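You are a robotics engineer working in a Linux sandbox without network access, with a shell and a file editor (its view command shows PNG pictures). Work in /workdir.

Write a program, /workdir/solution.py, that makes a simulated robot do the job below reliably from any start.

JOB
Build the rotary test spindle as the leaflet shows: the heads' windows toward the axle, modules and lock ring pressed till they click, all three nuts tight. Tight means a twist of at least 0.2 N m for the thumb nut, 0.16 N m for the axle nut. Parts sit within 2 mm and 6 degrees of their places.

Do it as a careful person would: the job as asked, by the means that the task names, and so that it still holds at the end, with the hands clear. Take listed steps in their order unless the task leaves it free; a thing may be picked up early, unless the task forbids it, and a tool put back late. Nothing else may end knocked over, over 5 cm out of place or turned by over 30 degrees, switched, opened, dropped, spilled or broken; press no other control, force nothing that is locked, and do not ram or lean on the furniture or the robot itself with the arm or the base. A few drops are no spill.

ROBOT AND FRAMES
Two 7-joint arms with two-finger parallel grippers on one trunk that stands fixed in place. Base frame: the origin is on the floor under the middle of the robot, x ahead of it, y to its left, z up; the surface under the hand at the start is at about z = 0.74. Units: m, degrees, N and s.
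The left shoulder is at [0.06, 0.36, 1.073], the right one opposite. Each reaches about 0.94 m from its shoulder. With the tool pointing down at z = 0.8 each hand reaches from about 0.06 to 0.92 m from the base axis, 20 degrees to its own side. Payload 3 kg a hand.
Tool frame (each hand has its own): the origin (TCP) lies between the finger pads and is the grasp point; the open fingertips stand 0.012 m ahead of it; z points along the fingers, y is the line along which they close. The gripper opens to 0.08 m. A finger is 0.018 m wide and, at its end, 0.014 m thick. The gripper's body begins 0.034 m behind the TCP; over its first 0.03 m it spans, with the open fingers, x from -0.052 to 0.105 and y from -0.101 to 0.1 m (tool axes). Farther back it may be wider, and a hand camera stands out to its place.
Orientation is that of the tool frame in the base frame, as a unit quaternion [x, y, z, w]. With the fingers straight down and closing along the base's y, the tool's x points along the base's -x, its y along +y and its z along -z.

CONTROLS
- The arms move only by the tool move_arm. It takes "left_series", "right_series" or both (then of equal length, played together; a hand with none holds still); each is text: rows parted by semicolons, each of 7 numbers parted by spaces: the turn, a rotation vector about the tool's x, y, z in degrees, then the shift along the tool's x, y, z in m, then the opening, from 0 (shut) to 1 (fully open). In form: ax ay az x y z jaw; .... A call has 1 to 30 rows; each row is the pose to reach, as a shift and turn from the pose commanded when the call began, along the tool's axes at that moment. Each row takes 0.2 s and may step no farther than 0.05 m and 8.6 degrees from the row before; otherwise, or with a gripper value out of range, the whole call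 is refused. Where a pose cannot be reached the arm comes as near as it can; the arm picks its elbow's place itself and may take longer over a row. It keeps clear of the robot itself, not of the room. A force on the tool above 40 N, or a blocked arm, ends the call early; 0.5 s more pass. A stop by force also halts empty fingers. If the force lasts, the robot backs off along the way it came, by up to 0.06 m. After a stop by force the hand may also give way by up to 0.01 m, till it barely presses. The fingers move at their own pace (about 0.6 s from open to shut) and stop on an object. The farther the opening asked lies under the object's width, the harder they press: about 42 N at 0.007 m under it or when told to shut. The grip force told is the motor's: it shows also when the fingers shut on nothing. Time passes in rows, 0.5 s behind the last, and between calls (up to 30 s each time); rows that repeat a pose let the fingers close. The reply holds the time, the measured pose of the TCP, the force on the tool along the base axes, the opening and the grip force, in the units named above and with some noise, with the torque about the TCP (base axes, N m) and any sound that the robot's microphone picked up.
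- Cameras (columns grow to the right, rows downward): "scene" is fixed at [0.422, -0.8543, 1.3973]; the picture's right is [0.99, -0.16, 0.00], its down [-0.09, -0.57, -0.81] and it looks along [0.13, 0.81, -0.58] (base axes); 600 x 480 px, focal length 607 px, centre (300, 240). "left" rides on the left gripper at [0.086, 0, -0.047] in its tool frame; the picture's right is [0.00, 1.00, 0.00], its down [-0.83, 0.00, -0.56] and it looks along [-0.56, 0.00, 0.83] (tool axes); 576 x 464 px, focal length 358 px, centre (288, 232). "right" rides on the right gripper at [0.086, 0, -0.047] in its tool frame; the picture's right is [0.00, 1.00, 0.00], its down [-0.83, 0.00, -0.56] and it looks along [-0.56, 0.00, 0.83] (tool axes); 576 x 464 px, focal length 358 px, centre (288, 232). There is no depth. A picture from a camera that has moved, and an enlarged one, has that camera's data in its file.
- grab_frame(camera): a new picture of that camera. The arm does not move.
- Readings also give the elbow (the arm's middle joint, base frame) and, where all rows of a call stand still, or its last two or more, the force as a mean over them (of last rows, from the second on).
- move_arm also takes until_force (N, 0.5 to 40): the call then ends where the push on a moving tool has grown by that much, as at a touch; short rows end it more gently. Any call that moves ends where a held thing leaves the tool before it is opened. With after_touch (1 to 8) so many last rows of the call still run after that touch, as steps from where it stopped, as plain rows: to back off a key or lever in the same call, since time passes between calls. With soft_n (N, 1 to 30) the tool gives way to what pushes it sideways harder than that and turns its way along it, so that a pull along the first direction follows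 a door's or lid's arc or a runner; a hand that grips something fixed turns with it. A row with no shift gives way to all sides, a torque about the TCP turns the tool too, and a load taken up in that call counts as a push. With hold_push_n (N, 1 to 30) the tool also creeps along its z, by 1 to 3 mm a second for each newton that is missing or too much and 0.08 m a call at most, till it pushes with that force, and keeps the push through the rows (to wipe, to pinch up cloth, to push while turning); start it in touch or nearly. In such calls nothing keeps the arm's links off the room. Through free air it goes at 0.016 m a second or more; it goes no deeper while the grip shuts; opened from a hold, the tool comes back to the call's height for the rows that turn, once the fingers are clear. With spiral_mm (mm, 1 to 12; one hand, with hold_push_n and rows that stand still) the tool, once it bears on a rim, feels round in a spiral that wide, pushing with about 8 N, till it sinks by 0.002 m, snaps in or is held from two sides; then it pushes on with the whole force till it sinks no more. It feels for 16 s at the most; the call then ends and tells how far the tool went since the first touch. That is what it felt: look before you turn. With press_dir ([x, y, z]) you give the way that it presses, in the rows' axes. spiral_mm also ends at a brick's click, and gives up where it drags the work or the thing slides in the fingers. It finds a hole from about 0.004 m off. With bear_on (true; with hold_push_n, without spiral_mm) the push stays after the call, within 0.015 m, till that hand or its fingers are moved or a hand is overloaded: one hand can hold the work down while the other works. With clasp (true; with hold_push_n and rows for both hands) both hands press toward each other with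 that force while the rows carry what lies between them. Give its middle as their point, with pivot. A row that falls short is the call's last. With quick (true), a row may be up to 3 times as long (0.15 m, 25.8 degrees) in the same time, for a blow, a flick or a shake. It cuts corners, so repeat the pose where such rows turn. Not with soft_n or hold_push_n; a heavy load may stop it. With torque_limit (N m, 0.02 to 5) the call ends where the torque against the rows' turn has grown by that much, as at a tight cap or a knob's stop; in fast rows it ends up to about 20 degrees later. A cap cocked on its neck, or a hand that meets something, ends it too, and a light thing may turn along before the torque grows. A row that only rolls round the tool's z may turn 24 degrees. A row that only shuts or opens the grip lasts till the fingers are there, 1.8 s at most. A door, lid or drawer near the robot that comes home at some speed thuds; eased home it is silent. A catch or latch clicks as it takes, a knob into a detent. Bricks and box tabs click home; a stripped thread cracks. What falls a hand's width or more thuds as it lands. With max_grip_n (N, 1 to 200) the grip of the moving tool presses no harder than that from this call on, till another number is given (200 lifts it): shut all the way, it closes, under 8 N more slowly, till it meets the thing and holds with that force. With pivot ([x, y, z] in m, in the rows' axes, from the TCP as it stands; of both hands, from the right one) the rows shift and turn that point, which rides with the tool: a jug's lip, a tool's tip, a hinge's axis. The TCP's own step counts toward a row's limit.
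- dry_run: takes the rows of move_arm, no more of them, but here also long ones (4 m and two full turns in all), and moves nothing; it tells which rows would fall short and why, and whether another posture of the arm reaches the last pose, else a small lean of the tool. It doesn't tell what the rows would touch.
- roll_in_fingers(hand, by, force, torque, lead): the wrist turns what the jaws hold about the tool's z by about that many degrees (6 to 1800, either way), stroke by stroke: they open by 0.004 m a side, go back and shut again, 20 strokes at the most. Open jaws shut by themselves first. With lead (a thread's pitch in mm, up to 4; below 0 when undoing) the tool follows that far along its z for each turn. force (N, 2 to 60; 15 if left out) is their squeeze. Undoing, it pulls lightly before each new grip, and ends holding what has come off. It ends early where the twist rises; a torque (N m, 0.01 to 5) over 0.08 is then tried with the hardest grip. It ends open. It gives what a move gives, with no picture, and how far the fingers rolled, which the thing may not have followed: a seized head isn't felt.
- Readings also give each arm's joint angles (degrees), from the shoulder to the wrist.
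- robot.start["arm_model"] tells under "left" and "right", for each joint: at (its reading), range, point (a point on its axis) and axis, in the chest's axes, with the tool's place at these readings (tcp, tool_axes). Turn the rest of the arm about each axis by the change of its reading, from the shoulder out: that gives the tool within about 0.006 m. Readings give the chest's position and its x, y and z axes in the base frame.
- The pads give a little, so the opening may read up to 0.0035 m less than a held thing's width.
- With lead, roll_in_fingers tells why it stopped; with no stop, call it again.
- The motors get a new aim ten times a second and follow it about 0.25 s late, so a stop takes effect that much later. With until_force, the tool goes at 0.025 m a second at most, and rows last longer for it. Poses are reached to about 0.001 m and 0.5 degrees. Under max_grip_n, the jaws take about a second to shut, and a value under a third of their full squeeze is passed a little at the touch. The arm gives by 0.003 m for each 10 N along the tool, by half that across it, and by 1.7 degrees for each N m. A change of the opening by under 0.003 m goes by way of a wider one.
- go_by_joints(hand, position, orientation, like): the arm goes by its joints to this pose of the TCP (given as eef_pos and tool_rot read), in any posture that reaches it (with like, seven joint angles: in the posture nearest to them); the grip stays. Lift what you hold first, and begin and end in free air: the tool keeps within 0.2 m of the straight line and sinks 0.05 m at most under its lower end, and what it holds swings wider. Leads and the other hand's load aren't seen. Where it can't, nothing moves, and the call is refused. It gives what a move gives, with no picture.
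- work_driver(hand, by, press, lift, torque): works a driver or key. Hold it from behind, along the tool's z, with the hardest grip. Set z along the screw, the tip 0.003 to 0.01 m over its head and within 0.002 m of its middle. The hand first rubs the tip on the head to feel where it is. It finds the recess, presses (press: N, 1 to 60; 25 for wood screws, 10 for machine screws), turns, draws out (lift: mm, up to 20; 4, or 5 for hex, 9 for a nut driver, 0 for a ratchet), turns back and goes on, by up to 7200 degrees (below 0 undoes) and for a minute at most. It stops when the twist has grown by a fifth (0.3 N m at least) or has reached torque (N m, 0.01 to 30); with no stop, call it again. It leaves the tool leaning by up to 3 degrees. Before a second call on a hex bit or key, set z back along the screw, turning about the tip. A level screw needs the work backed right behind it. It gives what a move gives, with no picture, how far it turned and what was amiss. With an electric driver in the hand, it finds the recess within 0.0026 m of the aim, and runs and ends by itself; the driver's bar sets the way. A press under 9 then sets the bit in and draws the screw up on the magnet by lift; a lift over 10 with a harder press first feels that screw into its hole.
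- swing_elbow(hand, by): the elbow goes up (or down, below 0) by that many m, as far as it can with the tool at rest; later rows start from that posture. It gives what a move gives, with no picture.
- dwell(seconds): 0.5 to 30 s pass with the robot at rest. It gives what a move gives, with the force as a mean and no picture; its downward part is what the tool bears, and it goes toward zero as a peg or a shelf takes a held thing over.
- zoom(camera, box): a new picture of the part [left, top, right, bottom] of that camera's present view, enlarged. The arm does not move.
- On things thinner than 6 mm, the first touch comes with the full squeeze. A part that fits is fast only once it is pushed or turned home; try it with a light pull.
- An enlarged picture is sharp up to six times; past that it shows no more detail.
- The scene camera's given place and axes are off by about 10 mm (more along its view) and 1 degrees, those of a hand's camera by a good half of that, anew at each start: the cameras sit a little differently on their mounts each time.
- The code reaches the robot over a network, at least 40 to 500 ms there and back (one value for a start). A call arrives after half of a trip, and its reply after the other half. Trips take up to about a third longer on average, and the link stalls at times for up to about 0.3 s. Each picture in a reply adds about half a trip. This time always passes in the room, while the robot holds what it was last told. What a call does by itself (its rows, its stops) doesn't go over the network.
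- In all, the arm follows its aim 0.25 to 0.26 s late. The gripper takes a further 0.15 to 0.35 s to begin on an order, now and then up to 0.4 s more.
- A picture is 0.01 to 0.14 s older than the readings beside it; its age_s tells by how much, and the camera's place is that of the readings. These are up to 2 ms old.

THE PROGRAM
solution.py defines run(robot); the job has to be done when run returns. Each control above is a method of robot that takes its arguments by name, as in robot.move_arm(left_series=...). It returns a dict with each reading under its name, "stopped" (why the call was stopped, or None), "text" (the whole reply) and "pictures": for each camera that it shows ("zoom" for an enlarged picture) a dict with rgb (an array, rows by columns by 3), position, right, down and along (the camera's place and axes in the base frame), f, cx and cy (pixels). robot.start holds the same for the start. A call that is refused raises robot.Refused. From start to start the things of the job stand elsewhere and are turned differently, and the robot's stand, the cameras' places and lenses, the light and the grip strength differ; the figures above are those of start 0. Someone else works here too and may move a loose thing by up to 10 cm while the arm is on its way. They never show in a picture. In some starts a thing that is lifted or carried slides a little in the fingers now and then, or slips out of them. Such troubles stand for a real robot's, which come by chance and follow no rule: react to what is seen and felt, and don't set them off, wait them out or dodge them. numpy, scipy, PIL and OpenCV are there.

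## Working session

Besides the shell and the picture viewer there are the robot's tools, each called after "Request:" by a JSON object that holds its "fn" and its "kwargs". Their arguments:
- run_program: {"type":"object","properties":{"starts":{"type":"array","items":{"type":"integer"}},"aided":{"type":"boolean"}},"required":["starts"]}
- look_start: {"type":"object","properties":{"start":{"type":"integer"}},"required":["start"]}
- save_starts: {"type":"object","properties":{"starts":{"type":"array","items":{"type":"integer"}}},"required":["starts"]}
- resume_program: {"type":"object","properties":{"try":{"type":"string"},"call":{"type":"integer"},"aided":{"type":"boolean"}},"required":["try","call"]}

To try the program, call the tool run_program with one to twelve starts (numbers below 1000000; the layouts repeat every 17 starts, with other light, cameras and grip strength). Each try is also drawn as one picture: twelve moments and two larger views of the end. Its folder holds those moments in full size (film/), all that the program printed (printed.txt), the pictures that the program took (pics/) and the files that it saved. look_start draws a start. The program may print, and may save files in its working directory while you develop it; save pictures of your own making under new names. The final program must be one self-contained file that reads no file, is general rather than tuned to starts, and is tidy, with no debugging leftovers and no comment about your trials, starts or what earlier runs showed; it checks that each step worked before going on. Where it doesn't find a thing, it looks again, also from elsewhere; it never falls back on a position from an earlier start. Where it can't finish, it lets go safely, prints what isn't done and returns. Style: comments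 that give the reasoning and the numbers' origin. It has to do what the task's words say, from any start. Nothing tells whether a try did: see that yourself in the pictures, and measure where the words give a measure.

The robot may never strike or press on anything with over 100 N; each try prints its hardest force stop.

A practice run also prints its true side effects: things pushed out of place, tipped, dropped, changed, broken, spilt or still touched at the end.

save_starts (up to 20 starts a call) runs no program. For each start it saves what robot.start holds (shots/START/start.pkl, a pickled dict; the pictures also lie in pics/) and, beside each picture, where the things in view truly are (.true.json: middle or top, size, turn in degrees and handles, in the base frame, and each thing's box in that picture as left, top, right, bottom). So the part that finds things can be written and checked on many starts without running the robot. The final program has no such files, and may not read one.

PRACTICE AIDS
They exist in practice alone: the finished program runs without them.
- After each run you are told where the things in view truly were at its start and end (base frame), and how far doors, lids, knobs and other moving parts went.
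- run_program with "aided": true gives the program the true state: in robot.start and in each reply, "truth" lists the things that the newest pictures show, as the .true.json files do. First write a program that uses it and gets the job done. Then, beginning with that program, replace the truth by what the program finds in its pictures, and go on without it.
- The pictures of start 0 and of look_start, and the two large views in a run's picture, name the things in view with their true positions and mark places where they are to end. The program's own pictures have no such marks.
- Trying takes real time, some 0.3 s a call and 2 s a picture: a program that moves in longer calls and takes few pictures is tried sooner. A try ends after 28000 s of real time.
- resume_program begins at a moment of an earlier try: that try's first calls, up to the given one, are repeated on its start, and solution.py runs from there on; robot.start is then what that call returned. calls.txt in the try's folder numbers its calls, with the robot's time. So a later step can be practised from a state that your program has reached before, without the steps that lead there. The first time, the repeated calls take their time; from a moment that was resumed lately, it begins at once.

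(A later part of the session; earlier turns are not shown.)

```bash
cd /workdir && ls && ls src dev && wc -l src/*.py && cat dev/mk.py && cat dev/wrap.py
```

```text
dev
mont.py
pics
runs
shots
solution.py
src
src_v017
src_v020
start0
v
dev:
ba.py
bench0.pkl
bench1.pkl
bench11.pkl
bench12.pkl
bench13.pkl
bench14.pkl
bench2.pkl
bench3.pkl
bench4.pkl
bench5.pkl
bench6.pkl
bench7.pkl
cal12.pkl
cal12b.pkl
cal12c.pkl
cal8.pkl
collect.py
data8.py
e1.py
e2.py
e3.py
e4.py
e5.py
g_job_v1.py
kv.py
lg.sh
lib0.py
mk.py
p6.py
p7.py
p8.py
probe1.py
probe2.py
probe3.py
probe4.py
probe5.py
rec.pkl
sol_020.py
st.py
sub.py
sum.py
t1.py
t10.py
t11.py
t12.py
t13.py
t14.py
t15.py
t16.py
t17.py
t18.py
t19.py
t2.py
t20.py
t21.py
t22.py
t23.py
t24.py
t25.py
t26.py
t27.py
t28.py
t29.py
t3.py
t30.py
t4.py
t5.py
t6.py
t7.py
t8.py
t9.py
wrap.py

src:
a_geom.py
b_fit.py
c_parts.py
d_arm.py
e_see.py
f_plan.py
g_work.py
h_hand.py
i_job.py
   84 src/a_geom.py
  447 src/b_fit.py
  140 src/c_parts.py
  289 src/d_arm.py
  308 src/e_see.py
  177 src/f_plan.py
  136 src/g_work.py
  298 src/h_hand.py
  117 src/i_job.py
 1996 total
# mk.py [rundir call]: dev build, optionally with a saved state
import sys,glob,pickle,base64,zlib
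s=''.join(open(f).read() for f in sorted(glob.glob('/workdir/src/[a-z]_*.py')))
if len(sys.argv)>2:
    s+='\n_CALL=%s\n_STATE=%r\n'%(sys.argv[2],base64.b64encode(zlib.compress(pickle.load(open(f'/workdir/runs/{sys.argv[1]}/cp.pkl','rb'))[int(sys.argv[2])])))
if len(sys.argv) in(2,4): s+=open(sys.argv[-1]).read()
s+=open('/workdir/dev/wrap.py').read()
compile(s,'solution.py','exec');open('/workdir/solution.py','w').write(s)


# ---- development harness
import time as _time, pickle as _pickle, traceback as _tb
_STD=('stopped','text','clock','truth','pictures','chest position','chest axes','taken')
class _Log:
    def __init__(s,robot):
        s._r=robot;s.start=robot.start;s.Refused=robot.Refused;s.n=0;s.f=open('log.txt','w');s.truth=robot.start.get('truth')
        globals()['_LOG']=s
    def note(s,*a):
        print('   #',*a,file=s.f);s.f.flush()
    def __getattr__(s,name):
        fn=getattr(s._r,name)
        def call(**kw):
            s.n+=1
            k2={k:(('%d:'%(v.count(';')+1))+' '.join('%.4g'%(float(x)*(1e3 if 2<i<6 else 1)) for i,x in enumerate(v.split(';')[-1].split())) if k.endswith('series') else (np.round(v,3).tolist() if isinstance(v,(list,float)) else v)) for k,v in kw.items()}
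            try: r=fn(**kw)
            except Exception as e:
                print(s.n,name,k2,'REFUSED',e,file=s.f);s.f.flush();raise
            if 'truth' in r: s.truth=r['truth']
            side='left' if ('left_series' in kw or kw.get('hand')=='left') else 'right' if ('right_series' in kw or kw.get('hand')=='right') else s.__dict__.get('side','left')
            s.side=side
            ex=[l for l in r['text'].split('\n') if not l.startswith(('left_','right_','chest','clock','taken')) and 'joints allow' not in l and 'of its own' not in l]
            o=''
            if side+'_eef_pos' in r:
                from scipy.spatial.transform import Rotation as _R
                M=_R.from_quat(r[side+'_tool_rot']).as_matrix()
                o='t=%s p=%s yaw=%.1f z=%s F=%s T=%s w=%.1f g=%s q=%s'%(r.get('clock'),np.round(np.array(r[side+'_eef_pos'])*1e3,1).tolist(),np.degrees(np.arctan2(-M[0,1],M[1,1])),np.degrees(M[:2,2]).round(1).tolist(),r[side+'_force'],r[side+'_ft_torque'],r[side+'_gripper_width']*1e3,r[side+'_grasp_force'],[round(q) for q in r[side+'_joint angles']])
            print(s.n,name,' '.join('%s=%s'%(k.replace('_series',''),v) for k,v in k2.items()),'->',o.replace(', ',','),'STOP' if r['stopped'] else '',' | '.join(ex).replace("the force on the tool changed by as much as was asked; the commanded pose now lies on the row's line, as far along as the tool got",'touch'),file=s.f);s.f.flush()
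            return r
        return call
np.set_printoptions(precision=2,suppress=True,linewidth=200)
def note(*a): _LOG.note(*[('%.2f'%x if isinstance(x,(float,np.floating)) else x) for x in a])
_KEPT=[];_CP={}
def keep(tag,view,part=None):
    d={k:v for k,v in view.__dict__.items() if k not in('smooth','hiding','explained')};d['rgb']=d['rgb'].astype(np.uint8)
    d['hiding']=[(p.__dict__,q) for p,q in view.hiding]
    _KEPT.append((_LOG.n,tag,d,part and part.kind.name,part and part.pose))
class _P(_pickle.Pickler):
    def persistent_id(s,o):
        if isinstance(o,_Log): return 'robot'
        if isinstance(o,Kind): return 'K'+o.name
        if isinstance(o,Step): return 'S%d'%STEPS.index(o)
        if o is CAMERA: return 'CCAMERA'
        if isinstance(o,type) and globals().get(o.__name__) is o and o is not Rotation: return 'C'+o.__name__
class _U(_pickle.Unpickler):
    def persistent_load(s,i):
        return _LOG if i=='robot' else STEPS[int(i[1:])] if i[0]=='S' else globals()[i[1:]] if i[0]=='C' else [k for k in KINDS if k.name==i[1:]][0]
def checkpoint(job,name):
    import io
    b=io.BytesIO();d=job.__dict__;globals()['_JOB']=job
    _P(b).dump(d);_CP[_LOG.n]=b.getvalue();note('=====',name,'checkpoint',_LOG.n)
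def checkpoint_over(h,home): h.home=home;checkpoint(_JOB,'over')
def resumed(robot):
    if '_STATE' not in globals(): return None
    import io,base64,zlib
    job=Job.__new__(Job);job.__dict__=_U(io.BytesIO(zlib.decompress(base64.b64decode(_STATE)))).load();_LOG.n=_CALL
    return job
_run=run
def run(robot):
    t=_time.time()
    try: _run(_Log(robot))
    except Exception as e: _LOG.note(_tb.format_exc());print("DEV CRASH",repr(e))
    finally: _pickle.dump(_KEPT,open('kept.pkl','wb'));_pickle.dump(_CP,open('cp.pkl','wb'));_LOG.note('real time',round(_time.time()-t),'cpu',round(_time.process_time()))
```

```bash
cd /workdir && cat src/a_geom.py src/b_fit.py
```

```text
import copy
import functools
import itertools

import cv2
import numpy as np
from scipy.spatial.transform import Rotation

MM = 1e-3
UP = np.array([0.0, 0.0, 1.0])
SIDES = (1, -1)


# ------------------------------------------------------------------------- frames

def frame(place=(0, 0, 0), turn=(0, 0, 0)):
    """A 4 x 4 pose from a place and a rotation vector in degrees."""
    pose = np.eye(4)
    pose[:3, :3] = cv2.Rodrigues(np.radians(np.asarray(turn, float)))[0]
    pose[:3, 3] = place
    return pose


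def flat(place, yaw=0.0):
    return frame(place, (0, 0, yaw))


def inverse(pose):
    back = np.eye(4)
    back[:3, :3] = pose[:3, :3].T
    back[:3, 3] = -pose[:3, :3].T @ pose[:3, 3]
    return back


def apply(pose, points):
    return np.asarray(points, float) @ pose[:3, :3].T + pose[:3, 3]


def shifted(pose, by):
    return frame(by) @ pose


def at_height(pose, z):
    return shifted(pose, UP * (z - pose[2, 3]))


def turned(pose, turn, about=None):
    """The pose turned by a rotation vector in the base frame, about a point or its own origin."""
    about = pose[:3, 3] if about is None else about
    return frame(about, turn) @ shifted(pose, -about)


def apart(pose, other):
    return length(pose[:3, 3] - other[:3, 3])


def turn_of(pose):
    return Rotation.from_matrix(pose[:3, :3]).as_rotvec(degrees=True)


def yaw_of(pose):
    """The heading, taken from the y axis so that it serves for parts and for the tool."""
    return np.degrees(np.arctan2(-pose[0, 1], pose[1, 1]))


def tilt_of(pose):
    return np.degrees(np.arccos(np.clip(pose[2, 2], -1, 1)))


def wrap(angle, period=360.0):
    return (angle + period / 2) % period - period / 2


def length(vectors):
    return np.linalg.norm(vectors, axis=-1)


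def unit(vectors):
    return vectors / np.maximum(length(vectors), 1e-12)[..., None]


def pointing_down(place, yaw=0.0, lean=0.0):
    """A tool pose. Yaw 0 has the camera on the robot's side; a lean swings the fingers away from it."""
    return flat(place, yaw) @ frame(turn=(0, 180 - lean, 0))


# ------------------------------------------------------------------------- pictures

# The hand camera in the tool frame as the data sheet gives it; the true mount is measured in each run.
CAMERA = frame((0.086, 0, -0.047), (0, -34.24, 0)) @ flat((0, 0, 0), 90)


def told_camera(picture):
    pose = frame(picture["position"])
    axes = np.column_stack([picture["right"], picture["down"], picture["along"]])
    pose[:3, :3] = Rotation.from_matrix(axes).as_matrix()
    return pose


class View:
    """A hand camera's picture, with the pose of the tool that carried the camera."""

    def __init__(self, picture, tool, mount):
        self.rgb = np.asarray(picture["rgb"], np.float32)
        self.smooth = cv2.GaussianBlur(self.rgb, (0, 0), 0.7)
        self.f = float(picture["f"])
        # The given centre counts from the picture's corner, array indices from a pixel's middle.
        self.centre = np.array([picture["cx"], picture["cy"]]) - 0.5
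        self.size = np.array(self.rgb.shape[1::-1])
        self.tool, self.camera = tool, tool @ mount
        self.hiding = []
        self.explained = np.zeros(self.rgb.shape[:2], np.uint8)

    def mounted(self, mount):
        self.camera = self.tool @ mount
        return self

    def behind(self, solids):
        """The same view, knowing that these solids are in the way too."""
        view = copy.copy(self)
        view.hiding = self.hiding + solids
        return view

    def hidden(self, points, grown=0.0):
        """Which of these points lie behind something that is known to be in the way."""
        hidden = np.zeros(len(points), bool)
        for prism, pose in self.hiding:
            back = inverse(pose)
            hidden |= prism.hides(apply(back, points), apply(back, self.camera[:3, 3]), grown)
        return hidden

    def unhidden(self, points):
        return points[~self.hidden(points)]

    def explain(self, solids):
        """Marks the pixels that show these known solids, so that a search passes them over."""
        for prism, pose in solids:
            seen = apply(inverse(self.camera) @ pose, prism.corners)
            if seen[:, 2].min() > 0.02 and not prism.sheet:
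                hull = cv2.convexHull(np.rint(self.pixels(seen)).astype(np.int32))
                cv2.fillConvexPoly(self.explained, hull, 1)
                cv2.polylines(self.explained, [hull], True, 1, 5)

    def changes(self, earlier, z):
        """A mask of what an earlier picture from the same place did not show, and one of its explained pixels."""
        grid = np.moveaxis(np.indices(self.rgb.shape[:2])[::-1], 0, -1)
        pixels = earlier.project(self.on_plane(grid, z)).astype(np.float32)
        old = earlier.colours(pixels)
        old *= np.median(self.smooth / (old + 1), axis=(0, 1))      # the exposure may differ
        near = np.ones((7, 7), np.uint8)                            # so may the place, by a few pixels
        excess = np.maximum(self.smooth - 1.1 * cv2.dilate(old, near), 0.9 * cv2.erode(old, near) - self.smooth)
        return excess.max(axis=2) > 8, cv2.remap(earlier.explained, pixels, None, cv2.INTER_NEAREST) > 0

    def pixels(self, seen):
        """Pixels of points in the camera's own frame."""
        return seen[..., :2] / np.maximum(seen[..., 2:], 1e-3) * self.f + self.centre

    def project(self, points):
        return self.pixels(apply(inverse(self.camera), points))

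    def on_plane(self, pixels, z):
        """Where the rays through these pixels meet the level plane at z."""
        slopes = (np.asarray(pixels, float) - self.centre) / self.f
        rays = slopes @ self.camera[:3, :2].T + self.camera[:3, 2]
        return self.camera[:3, 3] + rays * (z - self.camera[2, 3]) / np.minimum(rays[..., 2:], -1e-3)

    def shows(self, pixels, border=2.0):
        return np.all((pixels > border) & (pixels < self.size - 1 - border), axis=-1)

    def colours(self, pixels):
        """Colours at a grid (rows by columns by 2) of pixel places."""
        return cv2.remap(self.smooth, pixels.astype(np.float32), None, cv2.INTER_LINEAR,
                         borderMode=cv2.BORDER_REPLICATE)


# ------------------------------------------------------------------------- shapes

def circle(diameter, x=0.0, y=0.0, corners=60):
    """Outlines are in mm and run counter-clockwise."""
    angles = np.arange(corners) * 2 * np.pi / corners
    return np.column_stack([x + diameter / 2 * np.cos(angles), y + diameter / 2 * np.sin(angles)])


def rectangle(long, wide, x=0.0, y=0.0):
    return np.array([[1, 1], [-1, 1], [-1, -1], [1, -1]]) * [long / 2, wide / 2] + [x, y]


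def side_normals(outline):
    sides = unit(np.roll(outline, -1, axis=0) - outline)
    return np.column_stack([sides[:, 1], -sides[:, 0]])


def widened(outline, by):
    after = side_normals(outline)
    before = np.roll(after, 1, axis=0)
    return outline + by * (before + after) / (1 + np.sum(before * after, axis=1))[:, None]


def along_outline(outline):
    """Sample points and outward normals: a circle's own corners, or 14 on each straight side."""
    normals = side_normals(outline)
    if len(outline) > 8:
        return outline, unit(normals + np.roll(normals, 1, axis=0))
    shares = np.linspace(0.1, 0.9, 14)[None, :, None]
    points = outline[:, None] + shares * (np.roll(outline, -1, axis=0) - outline)[:, None]
    return points.reshape(-1, 2), np.repeat(normals, shares.size, axis=0)


def with_z(points, z):
    return np.column_stack([points, np.broadcast_to(z, len(points))]).astype(float)


class Prism:
    """A convex outline drawn out from one height to another (mm), perhaps with a hole through it."""

    def __init__(self, outline, low, high, hole=None):
        self.outline = outline[::max(1, len(outline) // 20)] * MM
        self.low, self.high = low * MM, high * MM
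        self.sheet = high - low < 1.8       # the disc's blade, which is a background to other things
        self.sides = self.half_planes(self.outline)
        self.hole = None if hole is None else self.half_planes(hole * MM)
        self.corners = np.concatenate([with_z(self.outline, z) for z in (self.low, self.high)])
        self.middle = self.corners.mean(axis=0)
        self.radius = length(self.corners - self.middle).max()

    @staticmethod
    def half_planes(outline):
        normals = side_normals(outline)
        return normals, np.sum(normals * outline, axis=1)

    def hides(self, points, eye, grown):
        """Which sight lines from points to the eye (all in the prism's frame) pass through it."""
        normals, offsets = self.sides
        normals = np.vstack([with_z(normals, 0), UP, -UP])
        offsets = np.r_[offsets, self.high, -self.low] + grown
        rays = eye - points
        rate = rays @ normals.T
        rate[np.abs(rate) < 1e-12] = 1e-12
        crossing = (offsets - points @ normals.T) / rate
        enter = np.maximum(np.where(rate < 0, crossing, 0).max(axis=1), 0)
        leave = np.minimum(np.where(rate > 0, crossing, 1).min(axis=1), 1)
        hidden = enter < leave
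        if self.hole is not None:
            normals, offsets = self.hole
            ends = [(points + share[:, None] * rays)[:, :2] @ normals.T < offsets - grown
                    for share in (enter, leave)]
            hidden &= ~np.all(ends, axis=(0, 2))
        return hidden

    def distance(self, points):
        """How far points are outside the farthest face; negative inside."""
        normals, offsets = self.sides
        beside = (points[:, :2] @ normals.T - offsets).max(axis=1)
        return np.maximum(beside, np.maximum(points[:, 2] - self.high, self.low - points[:, 2]))


def clearance(points, solids, enough=0.02):
    """The least distance from the points to the solids (pairs of prism and pose), up to `enough`."""
    low, high = points.min(axis=0), points.max(axis=0)
    for prism, pose in solids:
        middle = apply(pose, prism.middle)
        if length(np.clip(middle, low, high) - middle) < prism.radius + enough:
            enough = min(enough, prism.distance(apply(inverse(pose), points)).min())
    return enough


# How the colour changes on crossing an edge outward, as weights on red, green and blue.
ANY = (0, 0, 0)
DARK_INSIDE = (0.58, 0.58, 0.58)
LIGHT_INSIDE = (-0.58, -0.58, -0.58)

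# An edge sample is a row of six vectors. Its second face is zero where the edge shows whenever
# the first face does; otherwise it is used only as an outline, with just one face toward the eye.
POINT, TANGENT, OUTWARD, FACE, SECOND_FACE, CHANGE = range(6)


def edge_samples(points, tangent, outward, face, second_face, change):
    columns = (points * MM, tangent, outward, face, second_face, change)
    return np.stack([np.broadcast_to(column, points.shape) for column in columns], axis=1).astype(float)


def marking(outline, z, change):
    """The border of a patch on a face that looks up."""
    points, normals = along_outline(outline)
    outward = with_z(normals, 0)
    return edge_samples(with_z(points, z), np.cross(UP, outward), outward, UP, 0, change)


def rim(outline, z, change, face=UP, hole=False):
    """Where a level face meets an upright wall, used where it stands against the background."""
    points, normals = along_outline(outline)
    wall = with_z(-normals if hole else normals, 0)
    return edge_samples(with_z(points, z), np.cross(UP, wall), wall + face, face, wall, change)


def uprights(outline, low, high, change, count=6):
    """The upright lines of a wall, of which those at its left and right end show."""
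    after = np.repeat(with_z(side_normals(outline), 0), count, axis=0)
    before = np.roll(after, count, axis=0)
    heights = np.tile(low + (high - low) * np.linspace(0.15, 0.85, count), len(outline))
    points = with_z(np.repeat(outline, count, axis=0), heights)
    return edge_samples(points, UP, before + after, before, after, change)


def silhouette(outline, low, high, change, hole=None, bevel=0.0):
    """All that may outline a prism. Of a bevelled rim the middle of the bevel is taken."""
    edges = [uprights(outline, low, high, change)]
    for z, face in ((high - bevel / 2, UP), (low + bevel / 2, -UP)):
        edges.append(rim(widened(outline, -bevel / 2), z, change, face))
        if hole is not None:
            edges.append(rim(widened(hole, bevel / 2), z, change, face, hole=True))
    return np.concatenate(edges)


def moved(edges, pose):
    edges = edges.copy()
    edges[:, :CHANGE] = edges[:, :CHANGE] @ pose[:3, :3].T
    edges[:, POINT] += pose[:3, 3]
    return edges


class Shape:
    """What a thing shows (edges) and what it fills (prisms)."""

    def __init__(self, edges, prisms):
        self.edges = np.concatenate(edges)
        self.prisms = prisms
        points = self.edges[:, POINT]
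        self.middle = (points.min(axis=0) + points.max(axis=0)) / 2
        self.radius = length(points - self.middle).max()

    def solids(self, pose):
        return [(prism, pose) for prism in self.prisms]

    def visible(self, view, pose, clipped=True):
        """The edge samples that face the camera, lie in the picture and are not hidden."""
        eye = apply(inverse(pose), view.camera[:3, 3])
        sight = unit(eye - self.edges[:, POINT])
        first, second = (np.sum(sight * self.edges[:, k], axis=1) for k in (FACE, SECOND_FACE))
        # Seen from under 15 degrees, markings merge with the outline.
        edges = self.edges[np.where(self.edges[:, SECOND_FACE].any(axis=1), first * second < 0, first > 0.25)]
        if clipped:
            edges = edges[view.shows(view.project(apply(pose, edges[:, POINT])), 4)]
        # Own prisms are shrunk, since the edges lie on them; others are grown to keep off their edges.
        # An outline with more of the same thing behind it doesn't show either.
        for prism in self.prisms:
            outline = edges[:, SECOND_FACE].any(axis=1, keepdims=True) & (not prism.sheet)
            edges = edges[~prism.hides(edges[:, POINT] + outline * (edges[:, POINT] - eye), eye, -0.6 * MM)]
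        return edges[~view.hidden(apply(pose, edges[:, POINT]), 0.8 * MM)] if len(edges) else edges


# ------------------------------------------------------------------------- fitting shapes to pictures

GRAIN = 3.0     # grey levels a pixel; a weaker edge may be the camera's grain


class Match:
    """The picture's strongest fitting edge within `reach` pixels across each visible edge sample."""

    STEP = 0.5      # pixels between colour samples

    def __init__(self, view, shape, pose, reach):
        edges = shape.visible(view, pose)
        self.view, self.expected = view, len(edges)
        self.points, self.normals, self.found = np.zeros((0, 3)), np.zeros((0, 2)), np.zeros((0, 2))
        if not len(edges):
            return
        at, ahead, outside = (view.project(apply(pose, edges[:, POINT] + step))
                              for step in (0, 0.1 * MM * edges[:, TANGENT], 0.1 * MM * edges[:, OUTWARD]))
        tangents = unit(ahead - at)
        normals = tangents[:, ::-1] * [1, -1]
        normals *= np.where(np.sum(normals * (outside - at), axis=1) < 0, -1, 1)[:, None]
        count = int(reach / self.STEP) + 2
        steps = np.arange(-count, count + 1) * self.STEP
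        line = at[:, None] + steps[None, :, None] * normals[:, None]
        colours = sum(view.colours(line + aside * tangents[:, None]) for aside in (-1.2, 0, 1.2)) / 3
        slope = (colours[:, 2:] - colours[:, :-2]) / (2 * self.STEP)
        change = edges[:, None, CHANGE]
        strength = np.where(change.any(axis=2), np.sum(slope * change, axis=2), length(slope))
        left, middle, right = strength[:, :-2], strength[:, 1:-1], strength[:, 2:]
        steps = steps[2:-2]
        peaks = np.where((middle >= left) & (middle > right), middle, 0)
        best = np.arange(len(at)), np.argmax(peaks * np.exp(-(steps / reach) ** 2), axis=1)
        bend = np.minimum(left[best] - 2 * middle[best] + right[best], -1e-6)
        offset = steps[best[1]] + self.STEP * 0.5 * (left[best] - right[best]) / bend
        kept = peaks[best] > GRAIN
        self.points, self.normals = edges[kept, POINT], normals[kept]
        self.found = (at + offset[:, None] * normals)[kept]

    def misses(self, pose, camera=None):
        """Pixels between the found edges and the shape at this pose."""
        camera = self.view.camera if camera is None else camera
        pixels = self.view.pixels(apply(inverse(camera) @ pose, self.points))
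        return np.sum((pixels - self.found) * self.normals, axis=1)


def robust_step(misses, start, scale, spread):
    """The small changes (mm, degrees) near `start` that best cancel `misses`, ignoring stray edges.

    `spread` is how large each change is expected to be; it steadies what the picture leaves open.
    """
    now = misses(start)
    slopes = np.column_stack([(misses(start + 0.01 * step) - now) / 0.01 for step in np.eye(len(start))])
    at_zero = now - slopes @ start
    stiffness = np.diag(np.broadcast_to(scale / np.asarray(spread, float), len(start)) ** 2)
    change = start
    for width in (4 * scale, 2 * scale, scale, scale, scale):
        weighted = slopes.T / (1 + ((at_zero + slopes @ change) / width) ** 2) ** 2
        change = -np.linalg.solve(weighted @ slopes + stiffness, weighted @ at_zero)
    return change


def nudge(change):
    """The small motion for three shifts in mm and three turns in degrees."""
    return frame(np.asarray(change[:3]) * MM, change[3:])


# Expected changes of a thing that lies flat: it shifts and turns on its support, nothing else.
FIXED = 1e-4
SLIDING = (20, 20, FIXED, FIXED, FIXED, 20)


def tally(views, shape, pose, within=0.6 * MM):
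    """How many of the shape's edge samples the pictures show, and how many they should."""
    hits = expected = 0
    for view in views:
        tolerance = max(1.0, within * view.f / apart(pose, view.camera))
        match = Match(view, shape, pose, 2 * tolerance)
        hits += np.sum(np.abs(match.misses(pose)) < tolerance)
        expected += match.expected
    return hits, expected


def agreement(views, shape, pose, within=0.6 * MM, doubt=0):
    """The share of the edges that should show and do. A few may fit by chance; `doubt` adds so many that don't."""
    hits, expected = tally(views, shape, pose, within)
    return hits / max(expected + doubt, 25)


def evidence(views, shape, pose, within=0.6 * MM):
    """For choosing among poses: unlike the share, it favours the pose that explains more of the pictures."""
    hits, expected = tally(views, shape, pose, within)
    return hits - 1.5 * (expected - hits)


def fit(views, shape, pose, reaches=(4, 3, 2), spread=SLIDING, axes=None):
    """The pose near the given one at which the shape lies on the pictures' edges.

    The changes are counted along and about `axes`, by default the base's, through the thing.
    """
    axes = frame(pose[:3, 3]) if axes is None else axes
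    fixed = inverse(axes) @ pose
    change = np.zeros(6)
    for reach in reaches:
        matches = [Match(view, shape, pose, reach) for view in views]

        def misses(trial):
            there = axes @ nudge(trial) @ fixed
            return np.concatenate([match.misses(there) for match in matches])

        change = robust_step(misses, change, reach / 3, spread)
        pose = axes @ nudge(change) @ fixed
    return pose


class TopView:
    """A picture laid flat on the level plane through `middle`: rows run along x, columns along y."""

    def __init__(self, view, middle, radius, cell):
        self.view, self.cell, self.z = view, cell, middle[2]
        count = int(np.ceil(radius / cell))
        self.corner = np.asarray(middle[:2]) - count * cell
        self.points = self.place(np.moveaxis(np.indices((2 * count + 1,) * 2), 0, -1))
        pixels = view.project(self.points)
        self.seen = view.shows(pixels)
        self.seen &= cv2.remap(view.explained, pixels.astype(np.float32), None, cv2.INTER_NEAREST) == 0
        # Where a cell spans several pixels they are averaged first.
        span = cell * view.f / length(middle - view.camera[:3, 3])
        picture = cv2.GaussianBlur(view.rgb, (0, 0), max(0.4 * span, 0.3))
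        self.rgb = cv2.remap(picture, pixels.astype(np.float32), None, cv2.INTER_LINEAR,
                             borderMode=cv2.BORDER_REPLICATE)
        self.fields = {}

    def place(self, cells):
        level = self.corner + np.asarray(cells) * self.cell
        return np.concatenate([level, np.full(level.shape[:-1] + (1,), self.z)], axis=-1)

    def cells(self, points):
        """Where points off the plane appear on it."""
        return (self.view.on_plane(self.view.project(points), self.z)[:, :2] - self.corner) / self.cell

    def directions(self, change):
        """The way that this colour change runs, as complex numbers of size 1 at clear edges.

        For a change of either sign the angle is doubled, which makes opposite ways the same.
        """
        if change not in self.fields:
            shade = cv2.GaussianBlur(self.rgb @ np.float32(change if any(change) else DARK_INSIDE), (0, 0), 0.7)
            along_x, along_y = np.gradient(shade)
            field = (along_x + 1j * along_y) * self.seen
            field /= np.sqrt(np.abs(field) ** 2 + 6.0 ** 2)
            self.fields[change] = field if any(change) else field ** 2
        return self.fields[change]


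def sweep(view, shape, poses, radius, cell):
    """Slides each pose (all at about one place) up to `radius` over the plane; gives the best score and pose."""
    middle = apply(poses[0], shape.middle)
    top = TopView(view, middle, radius + 2 * shape.radius, cell)
    steps = int(radius / cell)
    best = (-1.0, poses[0])
    for pose in poses:
        edges = moved(shape.visible(view, pose, clipped=False), pose)
        edges = edges[::max(1, len(edges) // 70)]
        if not len(edges):
            continue
        at, ahead, outside = (top.cells(edges[:, POINT] + step) @ [1, 1j]
                              for step in (0, 0.1 * MM * edges[:, TANGENT], 0.1 * MM * edges[:, OUTWARD]))
        normals = 1j * np.exp(1j * np.angle(ahead - at))
        normals *= np.where((np.conj(normals) * (outside - at)).real < 0, -1, 1)
        firsts = np.rint(np.column_stack([at.real, at.imag])).astype(int) - steps
        firsts = np.clip(firsts, 0, len(top.rgb) - 2 * steps - 1)
        total = np.zeros((2 * steps + 1,) * 2, np.complex64)
        for (row, column), normal, change in zip(firsts, normals, map(tuple, edges[:, CHANGE])):
            weight = np.complex64(np.conj(normal if any(change) else normal ** 2))
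            total += weight * top.directions(change)[row:row + len(total), column:column + len(total)]
        peak = np.unravel_index(np.argmax(total.real), total.shape)
        score = total.real[peak] / max(len(edges), 25)
        if score > best[0]:
            best = (score, shifted(pose, np.r_[(np.array(peak) - steps) * cell, 0]))
    return best
```

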